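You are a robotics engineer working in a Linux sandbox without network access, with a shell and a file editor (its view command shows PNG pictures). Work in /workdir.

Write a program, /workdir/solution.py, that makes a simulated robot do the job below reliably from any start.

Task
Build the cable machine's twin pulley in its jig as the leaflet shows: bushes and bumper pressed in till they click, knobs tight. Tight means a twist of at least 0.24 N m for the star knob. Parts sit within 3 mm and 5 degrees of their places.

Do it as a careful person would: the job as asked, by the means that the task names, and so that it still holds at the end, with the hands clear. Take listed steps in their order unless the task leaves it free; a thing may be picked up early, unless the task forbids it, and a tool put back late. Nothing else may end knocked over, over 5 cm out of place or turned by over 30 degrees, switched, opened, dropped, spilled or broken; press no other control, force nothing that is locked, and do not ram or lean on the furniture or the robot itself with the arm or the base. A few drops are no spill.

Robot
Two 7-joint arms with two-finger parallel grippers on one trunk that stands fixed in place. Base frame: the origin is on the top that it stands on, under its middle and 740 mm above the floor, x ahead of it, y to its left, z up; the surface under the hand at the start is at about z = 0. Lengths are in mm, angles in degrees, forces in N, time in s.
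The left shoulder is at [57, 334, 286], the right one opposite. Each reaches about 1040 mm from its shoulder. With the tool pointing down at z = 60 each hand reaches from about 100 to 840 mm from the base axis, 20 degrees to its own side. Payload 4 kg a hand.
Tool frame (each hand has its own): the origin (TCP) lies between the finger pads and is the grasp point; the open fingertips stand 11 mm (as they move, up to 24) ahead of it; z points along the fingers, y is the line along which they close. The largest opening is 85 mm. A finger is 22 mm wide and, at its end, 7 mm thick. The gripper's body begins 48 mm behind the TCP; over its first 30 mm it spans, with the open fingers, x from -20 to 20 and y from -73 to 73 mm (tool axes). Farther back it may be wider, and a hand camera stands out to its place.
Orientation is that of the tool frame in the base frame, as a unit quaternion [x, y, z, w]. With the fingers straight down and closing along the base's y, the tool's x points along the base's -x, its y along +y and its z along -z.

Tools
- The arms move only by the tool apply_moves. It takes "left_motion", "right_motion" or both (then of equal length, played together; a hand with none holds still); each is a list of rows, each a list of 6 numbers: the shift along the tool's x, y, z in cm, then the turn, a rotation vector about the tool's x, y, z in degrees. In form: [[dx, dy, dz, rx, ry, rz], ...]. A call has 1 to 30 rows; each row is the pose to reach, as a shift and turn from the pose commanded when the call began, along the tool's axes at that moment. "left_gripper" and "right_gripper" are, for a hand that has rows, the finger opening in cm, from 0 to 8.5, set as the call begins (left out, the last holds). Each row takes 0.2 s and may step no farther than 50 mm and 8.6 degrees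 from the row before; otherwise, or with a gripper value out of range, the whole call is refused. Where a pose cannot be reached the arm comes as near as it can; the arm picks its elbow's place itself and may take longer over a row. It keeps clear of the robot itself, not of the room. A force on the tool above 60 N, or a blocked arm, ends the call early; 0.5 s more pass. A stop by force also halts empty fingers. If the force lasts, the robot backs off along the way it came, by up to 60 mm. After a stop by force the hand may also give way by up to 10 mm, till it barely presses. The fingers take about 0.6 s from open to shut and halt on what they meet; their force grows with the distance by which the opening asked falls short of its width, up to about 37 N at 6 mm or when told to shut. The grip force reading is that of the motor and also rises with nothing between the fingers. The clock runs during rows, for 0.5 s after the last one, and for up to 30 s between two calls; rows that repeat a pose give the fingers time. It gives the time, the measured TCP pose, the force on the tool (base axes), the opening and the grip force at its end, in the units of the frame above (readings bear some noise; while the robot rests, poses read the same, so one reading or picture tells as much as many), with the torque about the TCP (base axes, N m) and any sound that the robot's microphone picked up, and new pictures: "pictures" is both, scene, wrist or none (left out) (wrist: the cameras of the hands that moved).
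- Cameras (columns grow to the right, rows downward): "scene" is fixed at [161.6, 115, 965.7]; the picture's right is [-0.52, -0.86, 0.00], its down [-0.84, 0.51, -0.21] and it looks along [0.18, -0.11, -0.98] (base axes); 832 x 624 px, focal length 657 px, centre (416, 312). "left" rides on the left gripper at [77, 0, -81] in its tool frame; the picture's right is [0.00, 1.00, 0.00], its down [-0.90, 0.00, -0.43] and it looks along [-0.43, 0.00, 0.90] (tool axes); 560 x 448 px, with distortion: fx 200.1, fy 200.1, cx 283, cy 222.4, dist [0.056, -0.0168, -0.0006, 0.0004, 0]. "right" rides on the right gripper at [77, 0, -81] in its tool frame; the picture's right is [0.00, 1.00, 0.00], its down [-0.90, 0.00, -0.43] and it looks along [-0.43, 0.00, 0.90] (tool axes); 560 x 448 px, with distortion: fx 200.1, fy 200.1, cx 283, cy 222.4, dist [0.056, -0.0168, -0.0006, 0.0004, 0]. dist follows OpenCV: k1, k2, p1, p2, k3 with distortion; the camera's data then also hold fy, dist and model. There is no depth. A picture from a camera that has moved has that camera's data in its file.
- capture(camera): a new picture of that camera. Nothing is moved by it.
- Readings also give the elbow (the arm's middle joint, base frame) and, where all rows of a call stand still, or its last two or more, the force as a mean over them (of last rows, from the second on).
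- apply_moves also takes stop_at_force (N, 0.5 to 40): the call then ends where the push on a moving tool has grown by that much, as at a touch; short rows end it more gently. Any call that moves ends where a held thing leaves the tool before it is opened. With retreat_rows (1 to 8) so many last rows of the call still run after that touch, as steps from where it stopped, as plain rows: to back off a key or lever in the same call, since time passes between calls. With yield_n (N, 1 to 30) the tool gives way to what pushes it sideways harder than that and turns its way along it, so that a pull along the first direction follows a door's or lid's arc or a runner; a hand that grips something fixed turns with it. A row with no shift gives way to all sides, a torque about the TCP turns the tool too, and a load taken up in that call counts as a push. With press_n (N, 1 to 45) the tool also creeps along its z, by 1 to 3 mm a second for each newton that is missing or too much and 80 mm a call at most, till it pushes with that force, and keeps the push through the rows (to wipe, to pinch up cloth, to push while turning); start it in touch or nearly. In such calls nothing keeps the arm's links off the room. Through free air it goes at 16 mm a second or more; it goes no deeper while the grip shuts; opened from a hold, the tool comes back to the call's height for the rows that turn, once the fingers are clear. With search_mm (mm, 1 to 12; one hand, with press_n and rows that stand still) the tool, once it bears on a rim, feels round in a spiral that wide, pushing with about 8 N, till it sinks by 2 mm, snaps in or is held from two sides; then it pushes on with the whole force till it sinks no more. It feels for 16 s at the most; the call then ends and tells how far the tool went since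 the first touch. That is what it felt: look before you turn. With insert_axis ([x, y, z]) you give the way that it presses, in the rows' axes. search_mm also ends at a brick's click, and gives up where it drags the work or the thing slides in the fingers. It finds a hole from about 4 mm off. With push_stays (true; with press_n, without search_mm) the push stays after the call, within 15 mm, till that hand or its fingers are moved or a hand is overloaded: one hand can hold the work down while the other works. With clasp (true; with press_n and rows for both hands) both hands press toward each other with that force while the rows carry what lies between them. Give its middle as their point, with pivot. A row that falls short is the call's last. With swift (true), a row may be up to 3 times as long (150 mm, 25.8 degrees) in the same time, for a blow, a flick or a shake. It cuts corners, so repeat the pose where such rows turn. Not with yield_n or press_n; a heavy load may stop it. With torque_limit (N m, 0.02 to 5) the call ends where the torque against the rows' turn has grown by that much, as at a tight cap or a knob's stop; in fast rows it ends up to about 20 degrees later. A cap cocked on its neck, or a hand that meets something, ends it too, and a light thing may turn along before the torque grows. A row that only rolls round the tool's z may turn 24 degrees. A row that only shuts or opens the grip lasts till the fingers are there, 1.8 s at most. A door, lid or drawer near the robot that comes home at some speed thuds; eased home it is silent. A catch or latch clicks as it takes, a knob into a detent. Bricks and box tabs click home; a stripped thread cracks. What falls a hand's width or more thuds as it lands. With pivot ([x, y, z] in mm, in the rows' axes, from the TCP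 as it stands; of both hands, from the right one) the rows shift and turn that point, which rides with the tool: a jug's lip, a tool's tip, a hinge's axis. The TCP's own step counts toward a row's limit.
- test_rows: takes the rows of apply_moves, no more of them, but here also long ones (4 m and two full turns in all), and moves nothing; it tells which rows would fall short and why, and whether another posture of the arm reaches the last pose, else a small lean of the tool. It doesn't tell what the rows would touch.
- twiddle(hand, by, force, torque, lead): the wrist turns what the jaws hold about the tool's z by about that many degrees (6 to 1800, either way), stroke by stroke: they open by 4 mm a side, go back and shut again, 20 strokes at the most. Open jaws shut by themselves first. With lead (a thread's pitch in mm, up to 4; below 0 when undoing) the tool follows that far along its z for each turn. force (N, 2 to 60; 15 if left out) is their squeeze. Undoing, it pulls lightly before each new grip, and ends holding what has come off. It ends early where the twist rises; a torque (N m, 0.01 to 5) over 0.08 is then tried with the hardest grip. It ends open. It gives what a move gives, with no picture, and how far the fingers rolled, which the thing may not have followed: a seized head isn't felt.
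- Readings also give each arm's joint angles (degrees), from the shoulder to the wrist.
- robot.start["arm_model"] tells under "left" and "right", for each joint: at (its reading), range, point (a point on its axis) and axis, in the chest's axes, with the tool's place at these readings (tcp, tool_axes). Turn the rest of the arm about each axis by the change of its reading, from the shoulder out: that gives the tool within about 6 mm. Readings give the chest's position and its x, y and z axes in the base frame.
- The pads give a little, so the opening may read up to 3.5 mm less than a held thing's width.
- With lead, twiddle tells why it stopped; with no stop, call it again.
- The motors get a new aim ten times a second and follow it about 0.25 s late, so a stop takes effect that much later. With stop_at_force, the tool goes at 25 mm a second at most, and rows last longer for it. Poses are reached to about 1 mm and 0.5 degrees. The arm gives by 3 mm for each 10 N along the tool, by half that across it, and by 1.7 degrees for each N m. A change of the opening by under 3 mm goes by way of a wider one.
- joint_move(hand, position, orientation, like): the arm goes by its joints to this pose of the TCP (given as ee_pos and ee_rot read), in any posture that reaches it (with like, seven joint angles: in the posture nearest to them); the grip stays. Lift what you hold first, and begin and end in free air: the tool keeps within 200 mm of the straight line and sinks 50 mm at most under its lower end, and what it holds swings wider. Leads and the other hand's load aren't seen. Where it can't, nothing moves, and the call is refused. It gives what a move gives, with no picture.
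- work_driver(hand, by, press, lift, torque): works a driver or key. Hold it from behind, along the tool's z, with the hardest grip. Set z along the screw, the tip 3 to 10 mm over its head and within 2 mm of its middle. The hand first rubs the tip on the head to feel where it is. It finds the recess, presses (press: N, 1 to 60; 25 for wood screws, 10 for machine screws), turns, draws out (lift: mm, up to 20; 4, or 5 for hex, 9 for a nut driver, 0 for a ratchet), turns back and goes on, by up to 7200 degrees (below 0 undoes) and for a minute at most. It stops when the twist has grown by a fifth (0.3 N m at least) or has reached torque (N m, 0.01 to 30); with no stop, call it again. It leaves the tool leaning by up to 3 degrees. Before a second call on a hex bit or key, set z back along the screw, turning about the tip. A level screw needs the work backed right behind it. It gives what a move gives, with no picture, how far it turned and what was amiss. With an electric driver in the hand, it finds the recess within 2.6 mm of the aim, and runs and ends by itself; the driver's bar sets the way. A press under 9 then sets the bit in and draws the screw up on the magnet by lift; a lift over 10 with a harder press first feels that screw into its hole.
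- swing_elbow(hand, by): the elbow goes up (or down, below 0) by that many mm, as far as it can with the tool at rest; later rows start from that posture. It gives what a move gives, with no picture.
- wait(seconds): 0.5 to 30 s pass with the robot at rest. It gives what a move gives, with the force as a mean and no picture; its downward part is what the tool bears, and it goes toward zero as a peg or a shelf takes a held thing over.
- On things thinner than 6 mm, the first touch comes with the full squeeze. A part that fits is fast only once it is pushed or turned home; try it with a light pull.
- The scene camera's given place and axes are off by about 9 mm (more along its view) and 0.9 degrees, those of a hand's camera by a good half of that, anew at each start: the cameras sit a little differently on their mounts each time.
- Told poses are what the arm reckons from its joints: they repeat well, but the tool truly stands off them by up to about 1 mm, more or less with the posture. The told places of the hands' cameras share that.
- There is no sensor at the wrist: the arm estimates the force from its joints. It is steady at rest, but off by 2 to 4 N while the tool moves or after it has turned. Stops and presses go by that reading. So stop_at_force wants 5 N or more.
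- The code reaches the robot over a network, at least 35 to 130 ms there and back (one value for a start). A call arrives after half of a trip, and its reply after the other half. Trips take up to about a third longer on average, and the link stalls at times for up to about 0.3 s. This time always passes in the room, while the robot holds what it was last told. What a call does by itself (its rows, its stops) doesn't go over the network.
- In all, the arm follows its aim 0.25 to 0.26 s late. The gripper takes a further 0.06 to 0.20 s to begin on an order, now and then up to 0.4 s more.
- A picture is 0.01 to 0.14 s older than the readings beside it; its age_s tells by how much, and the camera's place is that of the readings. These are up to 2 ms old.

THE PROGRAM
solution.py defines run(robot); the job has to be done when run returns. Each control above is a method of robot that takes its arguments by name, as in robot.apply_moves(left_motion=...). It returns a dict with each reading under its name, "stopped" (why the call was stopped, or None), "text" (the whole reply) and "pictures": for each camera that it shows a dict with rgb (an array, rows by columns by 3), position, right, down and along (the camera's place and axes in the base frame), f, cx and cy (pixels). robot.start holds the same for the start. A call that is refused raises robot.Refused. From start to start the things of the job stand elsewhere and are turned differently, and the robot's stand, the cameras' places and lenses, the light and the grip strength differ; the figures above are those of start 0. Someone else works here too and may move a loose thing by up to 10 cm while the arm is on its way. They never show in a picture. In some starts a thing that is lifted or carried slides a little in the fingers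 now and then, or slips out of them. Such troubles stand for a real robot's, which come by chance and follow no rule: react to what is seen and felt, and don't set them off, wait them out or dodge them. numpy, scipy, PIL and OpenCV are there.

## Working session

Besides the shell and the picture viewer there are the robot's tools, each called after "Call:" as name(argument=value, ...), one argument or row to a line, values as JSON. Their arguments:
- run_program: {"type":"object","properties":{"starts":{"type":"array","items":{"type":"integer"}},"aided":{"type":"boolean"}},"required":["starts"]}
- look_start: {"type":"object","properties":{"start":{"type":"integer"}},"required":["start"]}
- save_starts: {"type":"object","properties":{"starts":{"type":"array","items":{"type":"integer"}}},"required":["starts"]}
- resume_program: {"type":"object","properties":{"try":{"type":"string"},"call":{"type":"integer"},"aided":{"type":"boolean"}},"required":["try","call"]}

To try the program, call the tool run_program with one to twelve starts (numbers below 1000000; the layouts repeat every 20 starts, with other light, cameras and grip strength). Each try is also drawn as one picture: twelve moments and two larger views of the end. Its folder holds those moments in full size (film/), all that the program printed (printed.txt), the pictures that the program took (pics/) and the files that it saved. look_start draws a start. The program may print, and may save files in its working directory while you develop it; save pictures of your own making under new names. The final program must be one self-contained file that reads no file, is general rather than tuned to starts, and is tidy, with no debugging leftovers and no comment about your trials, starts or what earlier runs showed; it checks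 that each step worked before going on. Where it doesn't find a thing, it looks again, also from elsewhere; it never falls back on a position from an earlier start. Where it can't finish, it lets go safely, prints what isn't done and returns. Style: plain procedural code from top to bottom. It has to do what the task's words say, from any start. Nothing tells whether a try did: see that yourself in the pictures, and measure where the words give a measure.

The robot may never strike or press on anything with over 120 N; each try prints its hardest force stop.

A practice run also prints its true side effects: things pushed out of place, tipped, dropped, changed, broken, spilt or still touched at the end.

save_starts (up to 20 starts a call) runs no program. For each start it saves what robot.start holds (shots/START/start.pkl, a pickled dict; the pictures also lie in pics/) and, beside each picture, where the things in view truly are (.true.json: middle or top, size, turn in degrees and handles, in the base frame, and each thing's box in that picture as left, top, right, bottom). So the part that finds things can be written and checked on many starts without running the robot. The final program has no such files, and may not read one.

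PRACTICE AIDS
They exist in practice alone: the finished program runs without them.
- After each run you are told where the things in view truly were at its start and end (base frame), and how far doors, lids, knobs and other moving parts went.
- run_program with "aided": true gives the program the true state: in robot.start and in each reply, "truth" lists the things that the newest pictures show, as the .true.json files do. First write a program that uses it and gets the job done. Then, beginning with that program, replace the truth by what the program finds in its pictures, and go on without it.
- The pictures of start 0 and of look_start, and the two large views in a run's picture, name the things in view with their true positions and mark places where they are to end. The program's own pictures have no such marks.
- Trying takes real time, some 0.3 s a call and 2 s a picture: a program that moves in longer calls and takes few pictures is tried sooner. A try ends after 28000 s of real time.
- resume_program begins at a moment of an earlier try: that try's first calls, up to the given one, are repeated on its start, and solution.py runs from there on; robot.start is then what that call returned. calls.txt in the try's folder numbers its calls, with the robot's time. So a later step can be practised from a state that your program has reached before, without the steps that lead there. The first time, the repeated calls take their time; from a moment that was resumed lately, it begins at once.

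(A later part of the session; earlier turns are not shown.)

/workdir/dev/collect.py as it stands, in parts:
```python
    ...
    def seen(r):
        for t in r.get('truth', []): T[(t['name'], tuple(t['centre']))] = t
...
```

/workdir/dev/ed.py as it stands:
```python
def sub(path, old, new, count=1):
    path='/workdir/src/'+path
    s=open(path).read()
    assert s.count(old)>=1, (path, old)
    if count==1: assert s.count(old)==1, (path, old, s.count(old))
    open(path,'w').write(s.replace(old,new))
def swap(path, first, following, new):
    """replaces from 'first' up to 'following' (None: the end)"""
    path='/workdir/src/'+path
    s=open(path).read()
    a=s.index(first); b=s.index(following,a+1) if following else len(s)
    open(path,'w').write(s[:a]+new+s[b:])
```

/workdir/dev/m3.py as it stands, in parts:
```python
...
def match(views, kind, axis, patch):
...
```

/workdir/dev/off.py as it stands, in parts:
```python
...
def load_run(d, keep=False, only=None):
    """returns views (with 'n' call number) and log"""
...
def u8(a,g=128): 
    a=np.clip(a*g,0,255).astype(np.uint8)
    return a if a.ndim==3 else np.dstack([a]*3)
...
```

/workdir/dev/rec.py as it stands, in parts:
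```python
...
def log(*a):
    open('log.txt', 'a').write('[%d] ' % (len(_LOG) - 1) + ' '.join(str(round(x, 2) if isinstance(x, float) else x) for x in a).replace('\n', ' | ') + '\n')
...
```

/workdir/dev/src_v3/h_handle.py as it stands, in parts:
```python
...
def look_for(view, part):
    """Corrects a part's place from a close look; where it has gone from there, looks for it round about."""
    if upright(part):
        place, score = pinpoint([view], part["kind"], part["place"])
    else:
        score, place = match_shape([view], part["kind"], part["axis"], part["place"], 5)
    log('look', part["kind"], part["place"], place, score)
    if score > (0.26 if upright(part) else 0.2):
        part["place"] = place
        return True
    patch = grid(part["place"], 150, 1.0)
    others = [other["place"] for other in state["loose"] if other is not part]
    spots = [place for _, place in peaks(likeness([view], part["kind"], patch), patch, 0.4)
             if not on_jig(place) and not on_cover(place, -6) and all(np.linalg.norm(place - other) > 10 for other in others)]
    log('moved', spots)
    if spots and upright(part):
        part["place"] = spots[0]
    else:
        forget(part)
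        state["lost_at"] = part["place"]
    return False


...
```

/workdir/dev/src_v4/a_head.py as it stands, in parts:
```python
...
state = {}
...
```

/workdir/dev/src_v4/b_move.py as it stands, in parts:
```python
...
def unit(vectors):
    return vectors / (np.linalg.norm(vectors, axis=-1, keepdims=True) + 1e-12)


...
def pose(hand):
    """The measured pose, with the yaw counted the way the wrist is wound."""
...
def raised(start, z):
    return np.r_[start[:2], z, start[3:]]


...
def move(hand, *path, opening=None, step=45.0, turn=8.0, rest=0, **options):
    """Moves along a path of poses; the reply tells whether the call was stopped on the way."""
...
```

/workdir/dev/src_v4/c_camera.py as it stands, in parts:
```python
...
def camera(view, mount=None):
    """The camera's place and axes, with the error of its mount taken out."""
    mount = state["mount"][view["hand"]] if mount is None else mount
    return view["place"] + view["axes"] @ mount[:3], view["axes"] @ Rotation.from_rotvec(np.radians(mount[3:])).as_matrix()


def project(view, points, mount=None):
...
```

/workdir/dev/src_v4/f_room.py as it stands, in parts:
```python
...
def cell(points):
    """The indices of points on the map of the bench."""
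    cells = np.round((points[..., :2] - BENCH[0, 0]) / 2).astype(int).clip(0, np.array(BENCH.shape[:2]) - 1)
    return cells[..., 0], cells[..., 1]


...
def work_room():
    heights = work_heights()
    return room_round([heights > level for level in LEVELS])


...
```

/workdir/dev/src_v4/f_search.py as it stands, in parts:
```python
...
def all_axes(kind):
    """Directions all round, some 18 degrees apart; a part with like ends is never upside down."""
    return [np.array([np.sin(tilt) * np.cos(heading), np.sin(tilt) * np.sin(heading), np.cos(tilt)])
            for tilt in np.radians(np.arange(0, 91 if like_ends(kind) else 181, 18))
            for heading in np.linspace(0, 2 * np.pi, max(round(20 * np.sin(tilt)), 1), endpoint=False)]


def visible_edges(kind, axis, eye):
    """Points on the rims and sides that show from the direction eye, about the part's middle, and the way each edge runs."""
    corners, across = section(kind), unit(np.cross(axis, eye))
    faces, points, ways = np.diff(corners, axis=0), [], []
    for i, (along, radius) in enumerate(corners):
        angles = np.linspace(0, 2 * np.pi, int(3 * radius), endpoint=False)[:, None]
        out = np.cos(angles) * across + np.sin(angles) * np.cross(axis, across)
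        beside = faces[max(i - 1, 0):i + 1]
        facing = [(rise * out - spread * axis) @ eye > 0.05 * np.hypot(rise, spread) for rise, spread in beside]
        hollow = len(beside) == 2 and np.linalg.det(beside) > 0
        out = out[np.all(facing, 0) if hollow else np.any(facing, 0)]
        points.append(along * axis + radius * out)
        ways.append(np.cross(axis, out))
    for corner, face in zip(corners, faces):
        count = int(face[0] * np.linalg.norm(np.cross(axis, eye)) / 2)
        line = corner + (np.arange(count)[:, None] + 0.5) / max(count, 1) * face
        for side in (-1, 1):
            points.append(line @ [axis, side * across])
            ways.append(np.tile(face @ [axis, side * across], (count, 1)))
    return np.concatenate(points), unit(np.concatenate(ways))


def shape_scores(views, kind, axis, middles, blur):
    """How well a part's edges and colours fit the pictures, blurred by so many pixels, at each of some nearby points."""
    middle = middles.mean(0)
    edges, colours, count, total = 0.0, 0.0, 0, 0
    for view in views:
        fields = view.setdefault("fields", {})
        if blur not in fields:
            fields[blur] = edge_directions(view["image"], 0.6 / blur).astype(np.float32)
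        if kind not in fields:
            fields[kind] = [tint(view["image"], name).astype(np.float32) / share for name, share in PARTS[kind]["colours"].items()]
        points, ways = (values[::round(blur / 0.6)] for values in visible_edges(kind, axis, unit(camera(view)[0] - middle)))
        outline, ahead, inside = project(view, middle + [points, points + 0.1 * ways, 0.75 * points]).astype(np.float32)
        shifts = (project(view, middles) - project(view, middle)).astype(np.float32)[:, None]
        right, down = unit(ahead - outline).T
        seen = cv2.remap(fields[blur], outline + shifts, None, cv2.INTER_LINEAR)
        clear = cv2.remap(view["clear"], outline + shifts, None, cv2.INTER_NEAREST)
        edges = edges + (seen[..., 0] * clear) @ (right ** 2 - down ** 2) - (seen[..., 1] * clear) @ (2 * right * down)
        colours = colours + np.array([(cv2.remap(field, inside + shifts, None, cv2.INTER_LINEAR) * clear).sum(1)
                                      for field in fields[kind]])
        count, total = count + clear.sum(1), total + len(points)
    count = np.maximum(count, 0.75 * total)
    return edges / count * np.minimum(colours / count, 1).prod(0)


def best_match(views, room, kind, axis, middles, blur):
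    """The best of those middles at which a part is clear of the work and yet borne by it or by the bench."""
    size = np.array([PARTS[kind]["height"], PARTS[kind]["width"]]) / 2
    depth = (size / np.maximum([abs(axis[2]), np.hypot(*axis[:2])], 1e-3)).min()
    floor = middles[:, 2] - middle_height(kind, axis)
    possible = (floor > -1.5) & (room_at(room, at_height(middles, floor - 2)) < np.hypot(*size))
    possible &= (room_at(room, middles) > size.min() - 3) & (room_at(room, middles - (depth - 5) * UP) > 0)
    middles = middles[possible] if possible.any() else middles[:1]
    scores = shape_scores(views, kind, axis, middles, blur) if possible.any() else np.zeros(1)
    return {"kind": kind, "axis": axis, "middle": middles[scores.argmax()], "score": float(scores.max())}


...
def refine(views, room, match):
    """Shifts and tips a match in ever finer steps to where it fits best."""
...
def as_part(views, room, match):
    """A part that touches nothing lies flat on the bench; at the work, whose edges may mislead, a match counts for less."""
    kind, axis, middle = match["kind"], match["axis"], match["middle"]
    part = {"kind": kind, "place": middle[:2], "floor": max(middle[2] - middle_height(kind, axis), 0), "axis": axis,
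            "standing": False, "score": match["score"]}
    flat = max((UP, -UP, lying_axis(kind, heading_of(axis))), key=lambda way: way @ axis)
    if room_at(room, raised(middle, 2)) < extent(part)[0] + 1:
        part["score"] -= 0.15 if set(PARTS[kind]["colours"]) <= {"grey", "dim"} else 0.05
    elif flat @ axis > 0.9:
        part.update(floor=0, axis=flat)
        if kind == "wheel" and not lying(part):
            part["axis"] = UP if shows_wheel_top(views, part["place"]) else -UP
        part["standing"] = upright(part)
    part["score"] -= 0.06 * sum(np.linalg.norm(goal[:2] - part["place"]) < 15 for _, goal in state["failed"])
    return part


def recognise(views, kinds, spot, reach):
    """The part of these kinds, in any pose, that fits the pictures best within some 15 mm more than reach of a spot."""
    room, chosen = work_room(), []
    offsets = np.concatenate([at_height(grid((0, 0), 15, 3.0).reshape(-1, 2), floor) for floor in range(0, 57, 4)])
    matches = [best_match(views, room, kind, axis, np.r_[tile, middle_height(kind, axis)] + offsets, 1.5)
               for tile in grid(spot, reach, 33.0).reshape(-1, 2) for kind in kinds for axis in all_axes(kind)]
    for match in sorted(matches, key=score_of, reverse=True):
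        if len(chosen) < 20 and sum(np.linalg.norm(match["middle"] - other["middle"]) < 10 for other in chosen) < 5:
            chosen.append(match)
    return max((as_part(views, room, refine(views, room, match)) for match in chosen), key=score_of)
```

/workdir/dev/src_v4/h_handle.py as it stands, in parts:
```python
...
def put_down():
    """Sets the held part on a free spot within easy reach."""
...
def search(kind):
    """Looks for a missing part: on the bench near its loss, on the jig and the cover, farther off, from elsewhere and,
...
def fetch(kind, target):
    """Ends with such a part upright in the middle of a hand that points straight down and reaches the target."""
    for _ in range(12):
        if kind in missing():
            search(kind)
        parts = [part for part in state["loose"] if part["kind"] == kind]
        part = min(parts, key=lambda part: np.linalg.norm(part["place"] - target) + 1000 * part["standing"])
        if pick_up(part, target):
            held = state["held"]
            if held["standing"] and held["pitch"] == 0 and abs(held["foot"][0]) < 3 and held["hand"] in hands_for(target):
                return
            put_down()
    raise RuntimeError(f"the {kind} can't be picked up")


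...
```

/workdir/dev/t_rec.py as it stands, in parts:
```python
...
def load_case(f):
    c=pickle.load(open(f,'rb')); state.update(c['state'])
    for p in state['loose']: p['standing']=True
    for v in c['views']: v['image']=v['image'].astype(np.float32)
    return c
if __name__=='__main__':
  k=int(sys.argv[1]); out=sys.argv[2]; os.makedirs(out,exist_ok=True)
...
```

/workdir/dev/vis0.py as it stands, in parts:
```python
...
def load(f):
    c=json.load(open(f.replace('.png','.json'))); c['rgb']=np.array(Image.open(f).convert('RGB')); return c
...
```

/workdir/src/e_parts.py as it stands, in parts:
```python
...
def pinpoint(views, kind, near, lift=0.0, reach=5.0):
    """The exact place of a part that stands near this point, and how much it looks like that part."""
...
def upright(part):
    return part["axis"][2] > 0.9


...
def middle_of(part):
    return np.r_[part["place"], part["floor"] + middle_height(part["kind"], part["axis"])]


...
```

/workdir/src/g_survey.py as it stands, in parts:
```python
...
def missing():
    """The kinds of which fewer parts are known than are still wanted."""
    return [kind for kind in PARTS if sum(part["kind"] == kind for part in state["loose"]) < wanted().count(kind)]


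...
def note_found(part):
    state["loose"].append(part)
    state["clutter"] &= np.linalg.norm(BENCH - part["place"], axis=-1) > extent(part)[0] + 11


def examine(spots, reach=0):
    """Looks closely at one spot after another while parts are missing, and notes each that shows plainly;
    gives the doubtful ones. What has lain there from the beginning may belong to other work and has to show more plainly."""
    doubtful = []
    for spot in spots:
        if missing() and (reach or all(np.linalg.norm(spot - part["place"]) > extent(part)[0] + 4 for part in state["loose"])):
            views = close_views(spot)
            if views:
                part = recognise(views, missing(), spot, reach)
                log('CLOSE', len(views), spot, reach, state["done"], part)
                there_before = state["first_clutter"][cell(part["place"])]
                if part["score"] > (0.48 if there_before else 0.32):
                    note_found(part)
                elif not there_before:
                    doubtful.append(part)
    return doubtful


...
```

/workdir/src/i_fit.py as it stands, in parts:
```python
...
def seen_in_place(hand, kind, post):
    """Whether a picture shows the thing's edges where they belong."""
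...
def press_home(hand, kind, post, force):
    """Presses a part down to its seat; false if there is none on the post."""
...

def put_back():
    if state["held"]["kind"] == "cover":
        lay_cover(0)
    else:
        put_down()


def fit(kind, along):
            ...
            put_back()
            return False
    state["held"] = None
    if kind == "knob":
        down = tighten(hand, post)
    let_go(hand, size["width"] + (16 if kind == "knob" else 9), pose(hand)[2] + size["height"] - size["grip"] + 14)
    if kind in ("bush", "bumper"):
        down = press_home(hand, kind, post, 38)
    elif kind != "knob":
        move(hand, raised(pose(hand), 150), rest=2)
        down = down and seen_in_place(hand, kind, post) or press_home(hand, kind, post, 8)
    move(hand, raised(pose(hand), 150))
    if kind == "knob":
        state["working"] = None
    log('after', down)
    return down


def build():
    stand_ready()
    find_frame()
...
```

```bash
cd /workdir; ls dev/jig | grep -E '027_start(10|8)' | tr '\n' ' '; cat > dev/draw2.py <<'E'
exec(open('/workdir/dev/t_rec.py').read().split("if __name__")[0])
rows=[]
for name in sys.argv[1:]:
    c=load_case('dev/jig/%s.pkl'%name); state['failed']=[]
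    p=recognise(c['views'],c['kinds'],c['spot'],c['reach']); mid=middle_of(p); T=c['truth']
    print(name,round(p['score'],2),p['kind'],mid.round(),p['axis'].round(1),T and (T['centre'],T['tilt'],T['yaw']))
    ims=[]
    for draw in (0,1):
      for v in (c['views']*3)[:3]:
        u=project(v,mid); r=45 if p['kind']=='wheel' else 30; s=100/r
        im=cv2.warpAffine(u8(v['image']**0.7,150),np.array([[s,0,100-s*u[0]],[0,s,100-s*u[1]]]),(200,200),flags=cv2.INTER_CUBIC)
        pts,_=visible_edges(p['kind'],p['axis'],unit(camera(v)[0]-mid))
        if draw:
          for q in (project(v,mid+pts[::2])-u)*s+100: cv2.circle(im,tuple(int(x) for x in q),0,(0,255,0),-1)
        ims.append(im)
    cv2.putText(ims[0],name,(2,14),0,0.5,(255,255,0),1); rows.append(np.hstack(ims))
Image.fromarray(np.vstack(rows)).save('v/m.png')
E
python3 dev/draw2.py 027_start10_0359 027_start10_0619 027_start10_0369 027_start10_0399 027_start8_0849
```

```text
027_start10_0114.pkl 027_start10_0210.pkl 027_start10_0359.pkl 027_start10_0369.pkl 027_start10_0379.pkl 027_start10_0389.pkl 027_start10_0399.pkl 027_start10_0451.pkl 027_start10_0461.pkl 027_start10_0471.pkl 027_start10_0481.pkl 027_start10_0491.pkl 027_start10_0501.pkl 027_start10_0511.pkl 027_start10_0523.pkl 027_start10_0557.pkl 027_start10_0569.pkl 027_start10_0579.pkl 027_start10_0591.pkl 027_start10_0619.pkl 027_start10_0629.pkl 027_start8_0134.pkl 027_start8_0165.pkl 027_start8_0235.pkl 027_start8_0267.pkl 027_start8_0297.pkl 027_start8_0328.pkl 027_start8_0462.pkl 027_start8_0493.pkl 027_start8_0849.pkl 027_start10_0359 0.2 long spacer [308. -40.  16.] [0.8 0.3 0.5] ([314.0, -44.0, 8.0], 90, -86.0)
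027_start10_0619 0.2 long spacer [314. -48.   9.] [-1.  -0.  -0.1] ([314.0, -44.0, 8.0], 90, -86.0)
027_start10_0369 0.26 long spacer [237.   3.  25.] [ 0.3 -0.6  0.8] None
027_start10_0399 0.34 long spacer [365.  96.  20.] [0. 0. 1.] None
027_start8_0849 0.47 bumper [526. 283.   9.] [0. 0. 1.] ([525.0, 284.0, 11.0], 87, 85.0)
```

View /workdir/v/m.png

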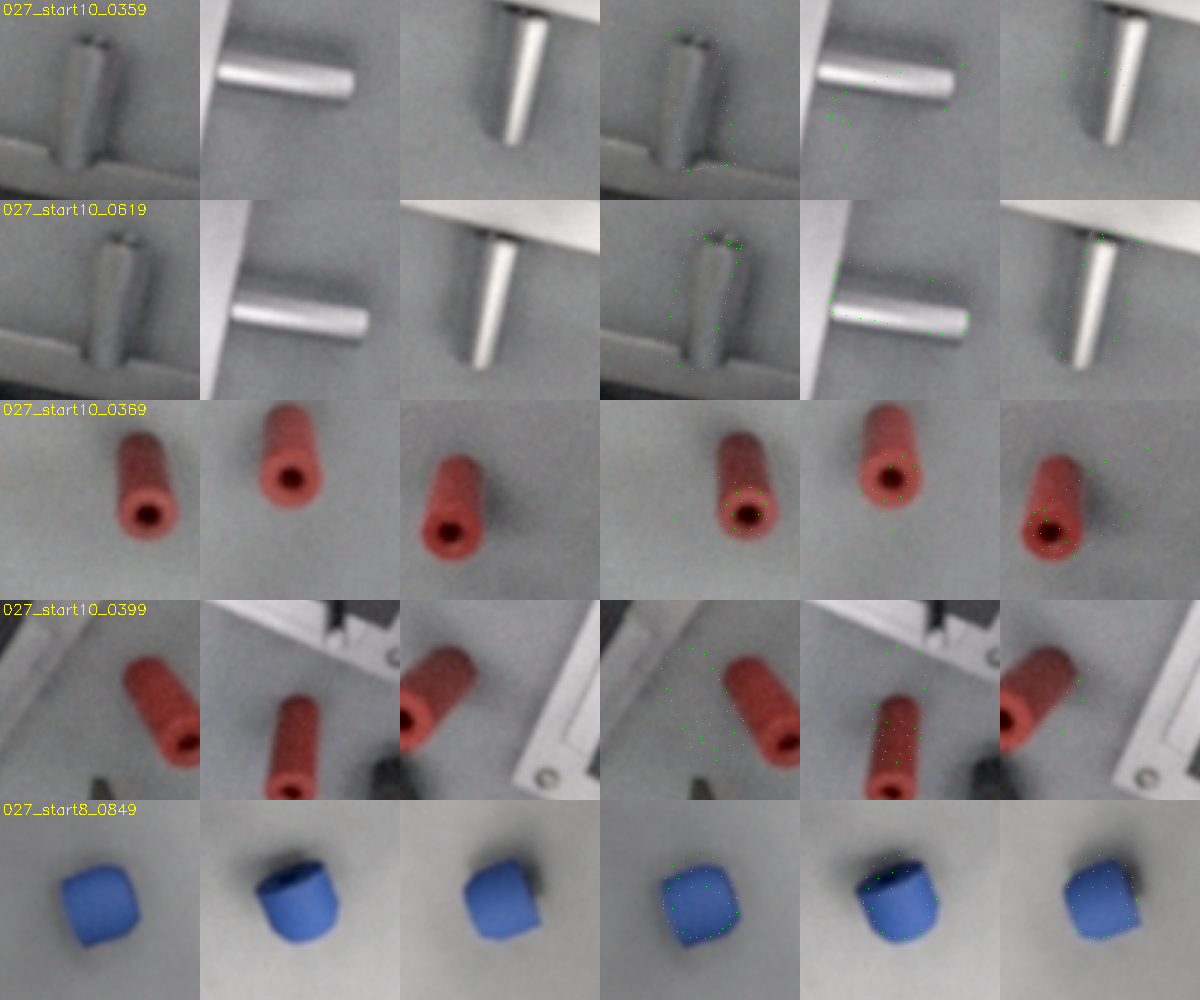

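```bash
cd /workdir; cat > dev/t_b.py <<'E'
exec(open('/workdir/dev/t_rec.py').read().split("if __name__")[0])
import glob
fs=[f for f in sorted(glob.glob('dev/jig/*.pkl')) if f.split('/')[-1][:-4] in sys.argv[1:]]
for f in fs:
    c=load_case(f); state['failed']=[]; T=c['truth']; room=work_room(); kind=c['kinds'][0]
    R=[refine(c['views'],room,{'kind':kind,'axis':a,'middle':np.array(T['centre'],float)}) for a in all_axes(kind)[::3]]
    R.sort(key=score_of,reverse=True); seen=[]
    print(f[8:],T['centre'],T['tilt'],T['yaw'])
    for r in R:
        if all(r['axis']@s<0.9 for s in seen) and len(seen)<4: seen.append(r['axis']); print('   %.2f'%r['score'],r['middle'].round(),r['axis'].round(1))
E
python3 dev/t_b.py 027_start8_0849 023_start4_1075 023_start6_1149 023_start4_1136 027_start10_0359; grep -h 'CLOSE.*bumper' runs/02[567]_*/log.txt | grep -vE "score': (np.float64\()?-?0\.[012]" | cut -c1-200
```

```text
023_start4_1075.pkl [383.0, 157.0, 64.0] 5 126.0
   0.46 [384. 157.  66.] [0.  0.1 1. ]
   0.41 [385. 157.  60.] [ 0.2  0.2 -0.9]
   0.33 [385. 157.  63.] [-0.8  0.5 -0.3]
   0.32 [383. 156.  66.] [-0.2 -1.  -0.2]
023_start4_1136.pkl [379.0, 257.0, 9.0] 0 -174.0
   0.66 [379. 257.  10.] [0. 0. 1.]
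   0.47 [379. 257.   8.] [-0.  0. -1.]
   0.42 [378. 255.  10.] [-0.3 -0.4 -0.9]
   0.40 [380. 258.  10.] [ 0.4  0.2 -0.9]
023_start6_1149.pkl [470.0, -74.0, 21.0] 0 37.0
   0.62 [470. -74.  21.] [-0.  0.  1.]
   0.50 [471. -73.  18.] [ 0.1  0.  -1. ]
   0.37 [469. -75.  19.] [-0.4 -0.4 -0.8]
   0.36 [470. -74.  20.] [-0.6 -0.7 -0.3]
027_start10_0359.pkl [314.0, -44.0, 8.0] 90 -86.0
   0.34 [314. -40.   8.] [-1.  -0.1 -0.1]
   0.34 [315. -40.   9.] [1.  0.1 0.1]
   0.14 [314. -44.  10.] [ 0.9 -0.4  0.2]
   0.12 [315. -46.  14.] [-0.7 -0.5  0.4]
027_start8_0849.pkl [525.0, 284.0, 11.0] 87 85.0
   0.47 [526. 284.  11.] [ 0. -0.  1.]
   0.45 [526. 283.  10.] [-1.   0.1  0. ]
   0.44 [528. 284.  11.] [-0.4 -0.2  0.9]
   0.44 [528. 284.  10.] [ 0.2  0.2 -1. ]
[964] CLOSE 3 [520.  -89.4] 0 12 {'kind': 'bumper', 'place': array([521.4, -88.3]), 'floor': np.float64(0.30000000000899796), 'axis': array([0., 0., 1.]), 'standing': False, 'score': 0.593136150760737
[996] CLOSE 3 [362.  64.] 0 12 {'kind': 'bumper', 'place': array([361.7,  64.4]), 'floor': 0, 'axis': array([0., 0., 1.]), 'standing': np.True_, 'score': 0.6343588633080052}
[849] CLOSE 3 [529.  283.1] 0 12 {'kind': 'bumper', 'place': array([526.3, 283.1]), 'floor': 0, 'axis': array([0., 0., 1.]), 'standing': np.True_, 'score': 0.4678837135794082}
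```

```bash
cd /workdir; cat > dev/t_b2.py <<'E'
exec(open('/workdir/dev/t_rec.py').read().split("if __name__")[0])
rows=[]
for name in sys.argv[1:]:
    c=load_case('dev/jig/%s.pkl'%name); mid=np.array(c['truth']['centre'],float); ims=[]
    for v in c['views']:
        u=project(v,mid); s=150/22
        ims.append(cv2.warpAffine(u8(v['image']**0.7,190),np.array([[s,0,150-s*u[0]],[0,s,150-s*u[1]]]),(300,300),flags=cv2.INTER_CUBIC))
    rows.append(np.hstack(ims))
Image.fromarray(np.vstack(rows)).save('v/m.png')
E
python3 dev/t_b2.py 027_start8_0849 023_start4_1136 023_start4_1075; cat dev/drops.py | head -30
```

```text
exec(open('dev/off.py').read())
import re,ast
def drop_data(s):
    d='runs/015_start%d'%s
    views,L=load_run(d); st=pickle.load(open(d+'/state.pkl','rb'))
    txt=open(d+'/log.txt').read().split('\n')
    i0=[int(l[1:l.index(']')]) for l in txt if ' SURVEY' in l][0]
    survey=[v for v in views if v['i']>i0][:8]
    close=[]
    for l in txt:
        if ' CLOSE ' in l:
            i=int(l[1:l.index(']')]); t=ast.literal_eval(l[l.index('{'):])
            close.append(([v for v in views if v['i']==i][0],t))
    return st,views,survey,close
```

View /workdir/v/m.png

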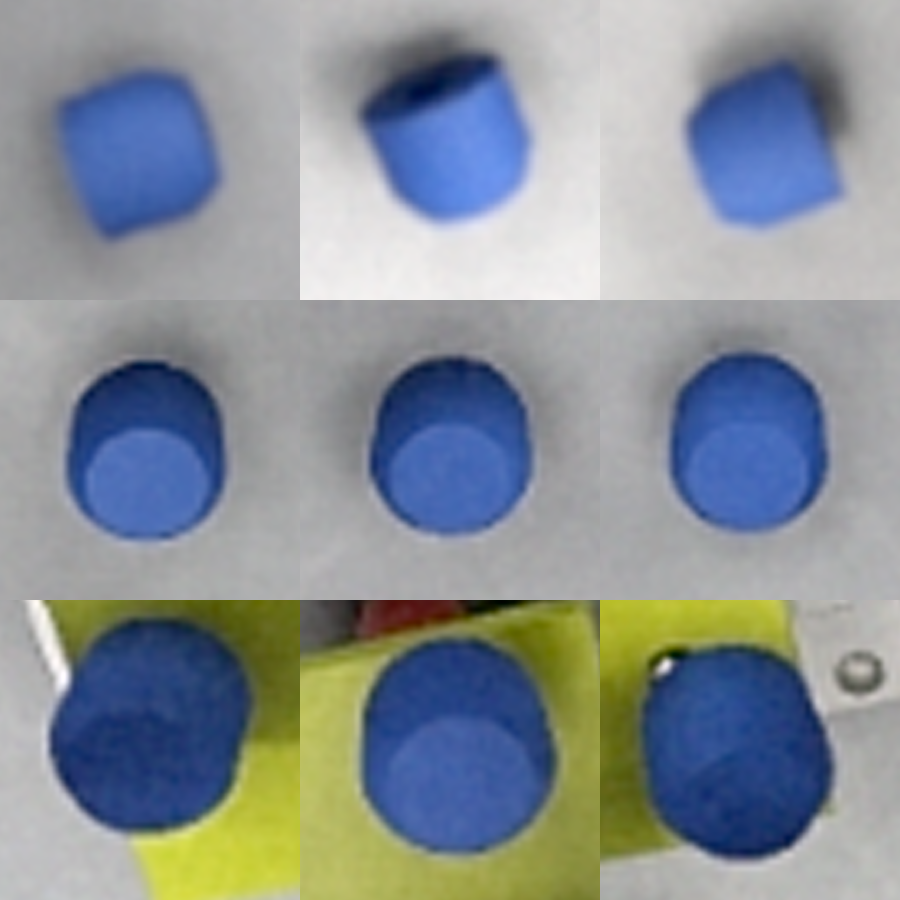

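```bash
cd /workdir; python3 - <<'E'
exec(open('/workdir/dev/ed.py').read())
sub('f_search.py','''        facing = [(rise * out - spread * axis) @ eye > 0.05 * np.hypot(rise, spread) for rise, spread in beside]
        hollow = len(beside) == 2 and np.linalg.det(beside) > 0
        out = out[np.all(facing, 0) if hollow else np.any(facing, 0)]
''','''        facing = sum((rise * out - spread * axis) @ eye > 0.05 for rise, spread in beside)
        hollow = len(beside) == 2 and np.linalg.det(beside) > 0
        smooth = 0.7 < beside[0] @ beside[-1] < 0.99
        out = out[facing == 2 if hollow else facing == 1 if smooth else facing > 0]
''')
sub('f_search.py','''        beside = faces[max(i - 1, 0):i + 1]
''','''        beside = unit(faces[max(i - 1, 0):i + 1])
''')
sub('f_search.py','''    edges, colours, count, total = 0.0, 0.0, 0, 0
''','''    score, count, total = 0.0, 0, 0
''')
swap('f_search.py','''        edges = edges + (seen''','''def best_match''','''        edges = (seen[..., 0] * clear) @ (right ** 2 - down ** 2) - (seen[..., 1] * clear) @ (2 * right * down)
        colours = [(cv2.remap(field, inside + shifts, None, cv2.INTER_LINEAR) * clear).sum(1) for field in fields[kind]]
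        score = score + edges * np.minimum(colours / np.maximum(clear.sum(1), 1), 1).prod(0)
        count, total = count + clear.sum(1), total + len(points)
    return score / np.maximum(count, 0.75 * total)


''')
E
python3 dev/t_b.py 027_start8_0849 023_start4_1075 023_start6_1149 023_start4_1136;  python3 dev/draw2.py 027_start10_0359 027_start10_0619 027_start10_0369 027_start10_0399 027_start8_0849 023_start4_0606 023_start6_0746 023_start4_0574 023_start11_0752
```

```text
023_start4_1075.pkl [383.0, 157.0, 64.0] 5 126.0
   0.55 [384. 156.  66.] [-0.   0.2  1. ]
   0.40 [385. 157.  60.] [ 0.3  0.2 -0.9]
   0.39 [385. 157.  62.] [0.3 0.9 0.3]
   0.38 [387. 155.  64.] [ 0.7 -0.4  0.6]
023_start4_1136.pkl [379.0, 257.0, 9.0] 0 -174.0
   0.71 [379. 257.  10.] [-0.  0.  1.]
   0.47 [379. 257.   8.] [-0.  0. -1.]
   0.46 [380. 256.  10.] [ 0.9 -0.4  0. ]
   0.45 [379. 256.  10.] [-0.9  0.5 -0. ]
023_start6_1149.pkl [470.0, -74.0, 21.0] 0 37.0
   0.69 [470. -74.  21.] [-0.  0.  1.]
   0.49 [470. -73.  18.] [-0.  0. -1.]
   0.45 [472. -71.  21.] [0.6 0.7 0.4]
   0.42 [472. -74.  19.] [ 0.3 -0.2 -0.9]
027_start8_0849.pkl [525.0, 284.0, 11.0] 87 85.0
   0.59 [526. 284.  11.] [-1.   0.1  0.1]
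   0.52 [528. 283.  11.] [ 1.  -0.3  0.2]
   0.51 [527. 284.  11.] [-0.  -0.1  1. ]
   0.44 [527. 285.  12.] [0.2 0.7 0.7]
027_start10_0359 0.2 long spacer [308. -40.  16.] [0.8 0.3 0.5] ([314.0, -44.0, 8.0], 90, -86.0)
027_start10_0619 0.2 long spacer [314. -48.   9.] [-1.  -0.  -0.1] ([314.0, -44.0, 8.0], 90, -86.0)
027_start10_0369 0.25 long spacer [234.   0.  25.] [ 0.4 -0.4  0.8] None
027_start10_0399 0.22 long spacer [363.  95.  20.] [0. 0. 1.] None
027_start8_0849 0.51 bumper [529. 283.  11.] [1.  0.1 0. ] ([525.0, 284.0, 11.0], 87, 85.0)
023_start4_0606 0.42 knob [361. 256.  16.] [-0.2 -1.   0. ] ([361.0, 257.0, 16.0], 90, -11.0)
023_start6_0746 0.33 knob [437.  20.  16.] [-0.2 -1.   0. ] ([437.0, 16.0, 16.0], 90, -11.0)
023_start4_0574 0.59 knob [358. 248.   9.] [-0. -0. -1.] ([357.0, 249.0, 9.0], 180, 120.0)
023_start11_0752 0.33 knob [358. -22.  71.] [-1. -0.  0.] ([358.0, -22.0, 70.0], 90, -89.0)
```

```bash
cd /workdir; python3 - <<'E'
exec(open('/workdir/dev/ed.py').read())
sub('f_search.py','''    score, count, total = 0.0, 0, 0
''','''    score, colours, count, total = 0.0, 0.0, 0, 0
''')
swap('f_search.py','''        colours = [(cv2.remap(field''','''def best_match''','''        shown = np.array([(cv2.remap(field, inside + shifts, None, cv2.INTER_LINEAR) * clear).sum(1) for field in fields[kind]])
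        score = score + edges * np.minimum(shown[0] / np.maximum(clear.sum(1), 1), 1)
        colours, count, total = colours + shown, count + clear.sum(1), total + len(points)
    count = np.maximum(count, 0.75 * total)
    return score / count * np.minimum(colours[1:] / count, 1).prod(0)


''')
sub('f_search.py','''    """How well a part's edges and colours fit the pictures, blurred by so many pixels, at each of some nearby points."""''',
'''    """How well a part's edges and colours fit the pictures, blurred by so many pixels, at each of some nearby points.
    Its first colour has to show in each picture, the others in some."""''')
sub('f_search.py','range(0, 57, 4)','range(0, 73, 4)')
sub('f_search.py','''        if len(chosen) < 20 and sum(np.linalg.norm(match["middle"] - other["middle"]) < 10 for other in chosen) < 5:
''','''        alike = [match["axis"] @ other["axis"] for other in chosen if np.linalg.norm(match["middle"] - other["middle"]) < 10]
        if len(chosen) < 30 and len(alike) < 12 and max(alike, default=0) < 0.9:
''')
sub('g_survey.py','''                if part["score"] > (0.48 if there_before else 0.32):
                    note_found(part)
                elif not there_before:
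                    doubtful.append(part)
''','''                if part["score"] > (0.48 if there_before or part["standing"] else 0.32):
                    note_found(part)
                elif not there_before:
                    doubtful.append({**part, "standing": False})
''')
sub('h_handle.py','''    for _ in range(12):
        if kind in missing():
            search(kind)
''','''    searches = 0
    for _ in range(12):
        if kind in missing():
            searches += 1
            if searches > 5:
                break
            search(kind)
''')
sub('i_fit.py','''    else:
        put_down()
''','''    else:
        state["held"]["standing"] = False
        put_down()
''')
sub('i_fit.py','''def put_back():
''','''def put_back():
    """Sets down a thing that won't go on, and has a new look at it."""
''')
sub('i_fit.py','''    elif kind != "knob":
        move(hand, raised(pose(hand), 150), rest=2)
        down = down and seen_in_place(hand, kind, post) or press_home(hand, kind, post, 8)
    move(hand, raised(pose(hand), 150))
    if kind == "knob":
        state["working"] = None
''','''    move(hand, raised(pose(hand), 150), rest=2)
    if kind == "knob":
        state["working"] = None
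    elif kind == "bumper":
        down = down and seen_in_place(hand, kind, post)
    elif kind != "bush" and not (down and seen_in_place(hand, kind, post)):
        down = press_home(hand, kind, post, 8)
        move(hand, raised(pose(hand), 150))
    if not down:
        state["lost_at"] = post
''')
E
ls dev/jig | grep 027_ | sed 's/^/dev\/jig\//' > /tmp/c2.txt; cp dev/cases.txt dev/cases_023.txt; (ls dev/e3 | sed 's/^/dev\/jig\//'; cat /tmp/c2.txt) > dev/cases.txt; wc -l dev/cases.txt
(python3 dev/t_rec.py 0 dev/e4 & python3 dev/t_rec.py 1 dev/e4 & wait) > /tmp/e4.log 2>&1 &
sleep 560; ls dev/e4 | wc -l; cat /tmp/e4.log
```

```text
215 dev/cases.txt
62
```

```bash
cd /workdir; python3 - <<'E'
import glob,re
n=0
for f in sorted(glob.glob('runs/0*_start*/log.txt')):
    L=open(f).read().split('\n')
    if int(f[5:8])<17 or int(f[5:8]) in (19,20,21,22,24): continue
    n+=sum(' closed ' in l for l in L)
    last=None
    for i,l in enumerate(L):
        if ' closed ' in l: last=l
        if ' LOST' in l and not (i+1<len(L) and 'DROP' in L[i+1]):
            k=int(l[1:l.index(']')]); c=last and int(last[1:last.index(']')])
            print(f[5:-8],l[:l.index(']',8)+1][:70],'| calls since closed',c and k-c,'|',last and last[last.index('[',2):][:22])
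print(n)
E
```

```text
017_start2 [50] LOST bush [257.2 154.3 124.8 -82.5   0.2] | calls since closed 1 | [256.9 153.7  34.4 -82
018_start22 [81] LOST short spacer [276.4   4.5 118.1  90.2  -0. ] | calls since closed 3 | [311.1 171.7  26.8  69
018_start23 [128] LOST wheel [254.4  72.  328.8 -87.6   6.7] | calls since closed 2 | [147.8 252.6  24.2 -85
018_start23 [309] LOST guard [346.1 283.5 135.6 -93.3   0.1] | calls since closed 1 | [346.8 284.1  44.8 -93
018_start24 [52] LOST short spacer [375.9  13.9 117.6 -90.4  -0.1] | calls since closed 3 | [236.3  59.6  26.9 -92
018_start28 [275] LOST guard [274.   25.  151.5 -88.1   4.3] | calls since closed 2 | [134.2 235.5  44.8 -83
023_start9 [85] LOST cover [387.  -59.3  63.7  90.   -0.4] | calls since closed None | None
023_start9 [1010] LOST knob [276.2 -44.1 119.2 -90.2  -0.2] | calls since closed 3 | [299.2 111.1  26.9 -88
025_start31 [108] LOST wheel [150.5 -62.5 113.3  89.    0.3] | calls since closed 1 | [150.5 -61.3  22.4  89
025_start32 [186] LOST bush [ 95.9  73.5 125.9 -81.4  -0. ] | calls since closed 1 | [ 96.2  72.7  34.3 -81
025_start33 [291] LOST cover [485.   60.2 104.1  89.8  -0.2] | calls since closed 26 | [341.1 380.6  45.2  87
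025_start36 [168] LOST wheel [376.7  54.5 114.3  90.    0.2] | calls since closed 3 | [  84.3 -124.3   22.9 
025_start39 [99] LOST short spacer [ 217.2  189.   117.1 -133.     0.1] | calls since closed 1 | [ 216.6  188.7   27.  
027_start1 [73] LOST short spacer [ 311.7 -152.1  116.1  -90.8    0. ] | calls since closed 1 | [ 312.3 -152.3   26.5 
027_start1 [479] LOST bush [325.8  55.4 126.1 -90.2  -0.1] | calls since closed 3 | [205.6  12.7  34.8 -91
027_start1 [603] LOST bush [158.2  13.  124.8 -92.3  -0.2] | calls since closed 1 | [159.   13.   34.2 -92
027_start10 [75] LOST short spacer [374.8   5.3 118.4  89.8  -0.1] | calls since closed 3 | [413.2 129.5  26.4  64
027_start2 [166] LOST short spacer [186.3  -3.7 117.2  89.4   0.3] | calls since closed 1 | [186.5  -3.7  25.8  89
027_start3 [439] LOST long spacer [199.4 110.7 134.  -93.6   0.1] | calls since closed 1 | [199.7 111.4  43.7 -93
705
```

```bash
cd /workdir; for i in $(seq 57); do pgrep -f t_rec.py >/dev/null || break; sleep 10; done; ls dev/e4 | wc -l
```

```text
159
```

```bash
cd /workdir; for i in $(seq 57); do pgrep -f t_rec.py >/dev/null || break; sleep 10; done; ls dev/e4 | wc -l; cat /tmp/e4.log
```

```text
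213
```

```bash
cd /workdir; cat > dev/e4_show.py <<'E'
import pickle,glob,sys,os,numpy as np,collections
G=collections.defaultdict(list); F=collections.defaultdict(list)
for f in sorted(glob.glob(sys.argv[1]+'/*.pkl')):
    r=pickle.load(open(f,'rb')); p=r['part']; t=r['truth']; name=os.path.basename(f)[:-4].replace('_start','/')
    d=np.linalg.norm(np.array(t['centre'][:2])-p['place']) if t else 999
    tilt=np.degrees(np.arccos(np.clip(p['axis'][2],-1,1))); k=p['kind']
    if d<8:
        dt=min(abs(tilt-t['tilt']),abs(180-tilt-t['tilt'])) if k in('guard','long spacer','short spacer') else abs(tilt-t['tilt'])
        need=0.48 if p['standing'] else 0.32
        if p['score']<need+0.03 or d>3 or dt>15 or r['plan'] is None: print(name,k,'%.2f d%.1f tilt%.0f/%d z%d'%(p['score'],d,tilt,t['tilt'],t['centre'][2]),p['standing'],r['plan'])
        else: G[k].append(round(float(p['score']),2))
    else:
        F[k].append((round(float(p['score']),2),name))
        if t: print('MISSED',name,k,t['centre'],t['tilt'],round(p['score'],2))
for k in G: print(k,len(G[k]),sorted(G[k])[:5],'false',sorted(F[k])[::-1][:3])
E
python3 dev/e4_show.py dev/e4
```

```text
023/0_0262 bush 0.34 d1.5 tilt94/97 z14 False (-30.0, False, 4)
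023/11_0752 knob 0.34 d0.2 tilt90/90 z70 False (0, False, 8)
023/2_0134 short spacer 0.39 d4.6 tilt24/0 z15 False (0, True, 18)
023/3_0087 short spacer 0.35 d0.4 tilt90/90 z10 False (-30.0, False, 4)
023/4_0266 long spacer 0.38 d3.7 tilt90/90 z8 False (-30.0, False, 2)
MISSED 023/5_0107 short spacer [330.0, -63.0, 15.0] 0 0.19
023/7_0292 long spacer 0.23 d1.5 tilt103/99 z11 False None
023/8_0278 wheel 0.48 d0.7 tilt177/0 z27 False (0, False, 6)
023/8_0469 wheel 0.42 d0.9 tilt145/33 z38 False (0, False, 4)
MISSED 023/8_0479 wheel [326.0, -31.0, 30.0] 0 0.15
027/10_0359 long spacer 0.20 d7.4 tilt61/90 z8 False None
027/10_0451 long spacer 0.21 d3.7 tilt86/90 z8 False None
027/10_0619 long spacer 0.20 d3.8 tilt93/90 z8 False None
027/3_0258 wheel 0.40 d0.8 tilt176/0 z20 False (0, True, 586)
027/5_0322 long spacer 0.28 d0.6 tilt71/71 z14 False (-30.0, False, 2)
027/5_0332 long spacer 0.32 d0.3 tilt72/71 z14 False (-30.0, False, 2)
027/5_0362 long spacer 0.49 d0.2 tilt0/180 z20 True (0, False, 136)
027/8_0134 wheel 0.49 d0.9 tilt178/0 z27 False (0, True, 873)
027/8_0235 wheel 0.50 d0.8 tilt155/157 z21 False None
027/8_0462 long spacer 0.32 d0.4 tilt2/0 z60 False (0, False, 64)
027/8_0493 long spacer 0.46 d0.3 tilt0/0 z20 True (0, False, 136)
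wheel 19 [0.48, 0.49, 0.5, 0.52, 0.56] false [(0.65, '023/2_0264'), (0.52, '023/9_0335'), (0.33, '023/2_0613')]
bush 19 [0.35, 0.36, 0.38, 0.38, 0.44] false []
short spacer 16 [0.38, 0.53, 0.55, 0.55, 0.56] false [(0.46, '023/3_0191'), (0.25, '023/5_0149'), (0.22, '023/2_0112')]
guard 23 [0.48, 0.5, 0.5, 0.53, 0.54] false []
knob 24 [0.39, 0.4, 0.41, 0.42, 0.42] false [(0.22, '023/4_0464'), (0.22, '023/11_0772'), (0.16, '023/4_0484')]
long spacer 5 [0.42, 0.52, 0.53, 0.54, 0.55] false [(0.27, '027/10_0523'), (0.25, '027/10_0461'), (0.25, '027/10_0369')]
bumper 8 [0.49, 0.59, 0.6, 0.63, 0.63] false []
```

```bash
cd /workdir; cat > dev/t_pin.py <<'E'
exec(open('/workdir/dev/t_rec.py').read().split("if __name__")[0])
import collections
R=collections.defaultdict(list)
for f in sorted(glob.glob('dev/e4/*.pkl')):
    r=pickle.load(open(f,'rb')); p=r['part']
    if p['standing']:
        c=load_case('dev/jig/'+os.path.basename(f)); s=pinpoint(c['views'],p['kind'],p['place'])[1]
        ok=r['truth'] and np.linalg.norm(r['truth']['centre'][:2]-p['place'])<5
        R[p['kind'],bool(ok)].append((round(s,2),round(float(p['score']),2)))
for k in sorted(R): print(k,sorted(R[k])[:6])
for d,n in (('026_start69',68),('026_start69',96),('025_start49',84)):
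    V=load_run('runs/'+d,only=lambda i:n-14<i<=n)[0][-3:]; state.update(pickle.load(open('runs/'+d+'/state.pkl','rb'))); state['done']=0; state['loose']=[]
    p=recognise(V,['short spacer'],np.array([145,-522.]),0); print(p['score'],p['standing'],pinpoint(V,p['kind'],p['place']))
E
python3 dev/t_pin.py; python3 dev/draw2.py 023_start3_0191 023_start9_0335 023_start2_0613 027_start8_0493
```

```text
('bumper', True) [(0.51, 0.63), (0.57, 0.7), (0.59, 0.71)]
('bush', True) [(0.8, 0.62), (0.8, 0.63), (0.81, 0.63), (0.82, 0.63), (0.82, 0.64), (0.83, 0.65)]
('guard', True) [(0.65, 0.63), (0.66, 0.64), (0.71, 0.69), (0.72, 0.7), (0.74, 0.68), (0.76, 0.7)]
('knob', True) [(0.77, 0.56), (0.78, 0.55), (0.8, 0.54), (0.82, 0.59), (0.83, 0.55), (0.84, 0.6)]
('long spacer', False) [(0.03, 0.22), (0.03, 0.23)]
('long spacer', True) [(0.63, 0.46), (0.64, 0.49), (0.65, 0.52), (0.67, 0.55), (0.7, 0.53), (0.73, 0.54)]
('short spacer', True) [(0.59, 0.55), (0.6, 0.56), (0.62, 0.57), (0.63, 0.6), (0.64, 0.57), (0.67, 0.61)]
('wheel', True) [(0.57, 0.62), (0.57, 0.62), (0.57, 0.63), (0.58, 0.64), (0.59, 0.63), (0.59, 0.66)]
0.34962687541529075 True (array([ 147.72, -517.98]), 0.26145774126052856)
0.3600270480395638 True (array([ 147.98, -518.03]), 0.2502661347389221)
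0.39464007141769575 True (array([ 144.94, -520.66]), 0.2640172839164734)
023_start3_0191 0.46 short spacer [548.  -3.  10.] [1. 0. 0.] None
023_start9_0335 0.52 wheel [156. -49.  11.] [ 0. -0. -1.] None
023_start2_0613 0.33 wheel [506.  33.  28.] [-1.   0.2  0. ] None
027_start8_0493 0.46 long spacer [ 201. -111.   20.] [0. 0. 1.] ([201.0, -111.0, 20.0], 0, -49.0)
```

View /workdir/v/m.png

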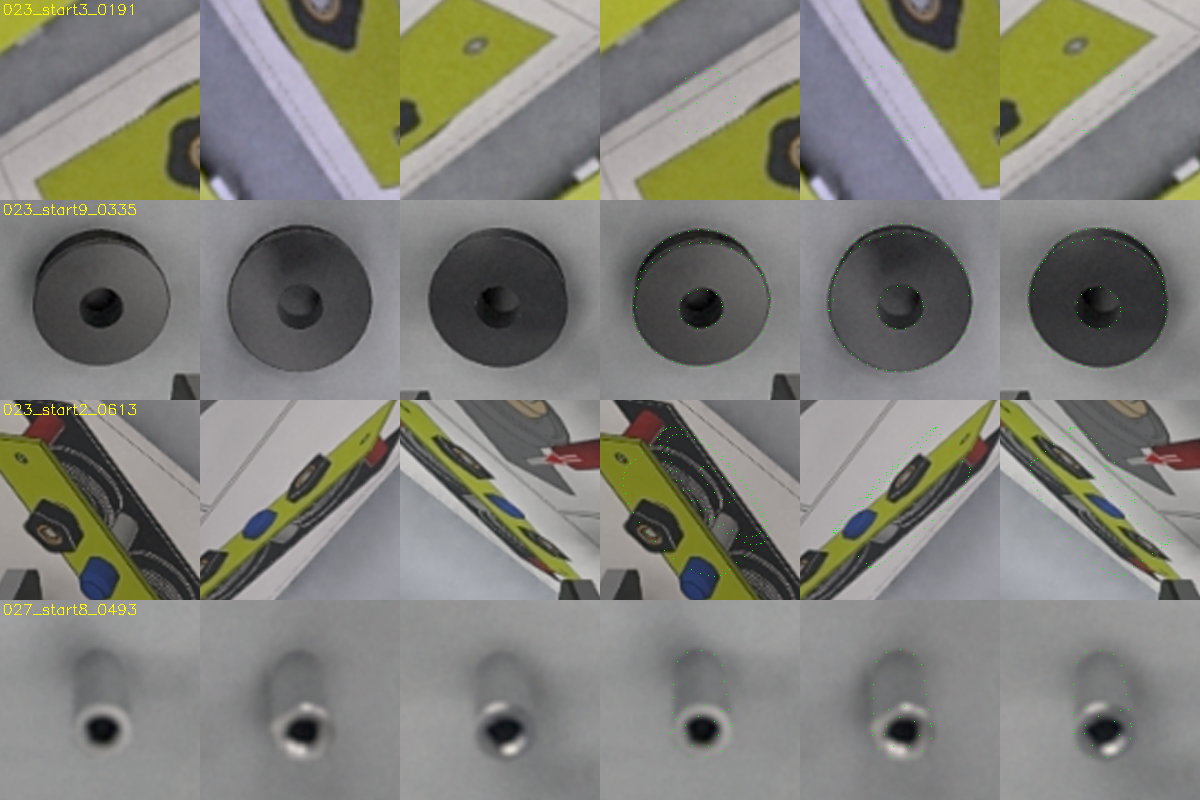

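```bash
cd /workdir; python3 - <<'E'
exec(open('/workdir/dev/ed.py').read())
sub('f_search.py','''        right, down = unit(ahead - outline).T
''','''        right, down = unit(ahead - outline).T
        expected = np.stack([right ** 2 - down ** 2, -2 * right * down], -1)
        bias = expected.mean(0)
''')
sub('f_search.py','''        edges = (seen[..., 0] * clear) @ (right ** 2 - down ** 2) - (seen[..., 1] * clear) @ (2 * right * down)
''','''        edges = (seen * clear[..., None]).reshape(len(middles), -1) @ (expected - bias).ravel() / (1 - bias @ bias)
''')
sub('f_search.py','''    Its first colour has to show in each picture, the others in some."""''','''    Lines that all run one way count for nothing. The first colour has to show in each picture, the others in some."""''')
sub('f_search.py','''        part["standing"] = upright(part)
''','''        if upright(part):
            part.update(standing=True, score=min(part["score"], pinpoint(views, kind, part["place"])[1]))
''')
swap('g_survey.py','''                there_before = state''','''    return doubtful''','''                there_before = state["first_clutter"][cell(part["place"])]
                if part["score"] > 0.32 and (part["standing"] or not there_before):
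                    note_found(part)
                elif not there_before:
                    doubtful.append({**part, "standing": False})
''')
sub('g_survey.py','''may belong to other work and has to show more plainly."""''','''may belong to other work, and counts only if it stands."""''')
E
sed -i 's/need=0.48 if p\[.standing.\] else 0.32/need=0.32/' dev/e4_show.py
ls dev/e4 | sed 's/^/dev\/jig\//' > dev/cases.txt
(python3 dev/t_rec.py 0 dev/e5 & python3 dev/t_rec.py 1 dev/e5 & wait) > /tmp/e5.log 2>&1 &
sleep 570; ls dev/e5 | wc -l; cat /tmp/e5.log
```

```text
65
```

```bash
cd /workdir; for i in $(seq 57); do pgrep -f t_rec.py >/dev/null || break; sleep 10; done; ls dev/e5 | wc -l
```

```text
158
```

```bash
cd /workdir; for i in $(seq 57); do pgrep -f t_rec.py >/dev/null || break; sleep 10; done; ls dev/e5 | wc -l; python3 dev/e4_show.py dev/e5
```

```text
213
023/11_0752 knob 0.34 d0.3 tilt90/90 z70 False (0, False, 8)
023/2_0134 short spacer 0.40 d4.6 tilt24/0 z15 False (0, True, 18)
023/3_0087 short spacer 0.35 d0.5 tilt90/90 z10 False (-30.0, False, 4)
MISSED 023/5_0107 short spacer [330.0, -63.0, 15.0] 0 0.06
023/6_0746 knob 0.35 d0.5 tilt90/90 z16 False (-30.0, False, 2)
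023/7_0292 long spacer 0.22 d1.1 tilt104/99 z11 False None
023/8_0278 wheel 0.48 d0.7 tilt177/0 z27 False (0, False, 6)
023/8_0469 wheel 0.42 d0.9 tilt145/33 z38 False (0, False, 4)
MISSED 023/8_0479 wheel [326.0, -31.0, 30.0] 0 0.07
027/10_0359 long spacer 0.21 d3.6 tilt94/90 z8 False None
027/10_0451 long spacer 0.21 d3.9 tilt88/90 z8 False None
027/10_0619 long spacer 0.20 d3.2 tilt92/90 z8 False None
027/3_0258 wheel 0.40 d0.8 tilt176/0 z20 False (0, True, 586)
027/5_0322 long spacer 0.29 d0.4 tilt108/71 z14 False (-30.0, False, 2)
027/5_0332 long spacer 0.34 d0.3 tilt72/71 z14 False (-30.0, False, 2)
027/8_0134 wheel 0.49 d0.9 tilt178/0 z27 False (0, True, 876)
027/8_0235 wheel 0.50 d1.0 tilt155/157 z21 False None
027/8_0462 long spacer 0.31 d0.6 tilt2/0 z60 False (0, False, 66)
wheel 19 [0.48, 0.49, 0.5, 0.52, 0.54] false [(0.65, '023/2_0264'), (0.52, '023/9_0335'), (0.16, '023/2_1309')]
bush 20 [0.35, 0.35, 0.38, 0.4, 0.4] false []
short spacer 16 [0.38, 0.53, 0.55, 0.55, 0.56] false [(0.2, '023/3_0191'), (0.13, '023/9_0113'), (0.12, '023/5_0161')]
guard 23 [0.47, 0.49, 0.5, 0.51, 0.53] false []
knob 23 [0.38, 0.39, 0.39, 0.41, 0.42] false [(0.14, '023/4_0464'), (0.13, '023/11_0772'), (0.13, '023/11_0762')]
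long spacer 8 [0.38, 0.42, 0.47, 0.51, 0.53] false [(0.26, '027/10_0523'), (0.24, '027/10_0461'), (0.24, '027/10_0369')]
bumper 8 [0.48, 0.52, 0.57, 0.59, 0.6] false []
```

```bash
cd /workdir; sed -i 's/if part\["score"\] > 0.32 and/if part["score"] > 0.3 and/' src/g_survey.py; rm -rf dev/src_v4; cp -r src dev/src_v4; (cat src/*.py dev/rec.py dev/exp_jig.py; echo "SEED = 100") > solution.py; python3 -m py_compile solution.py
```

```text
(no output)
```

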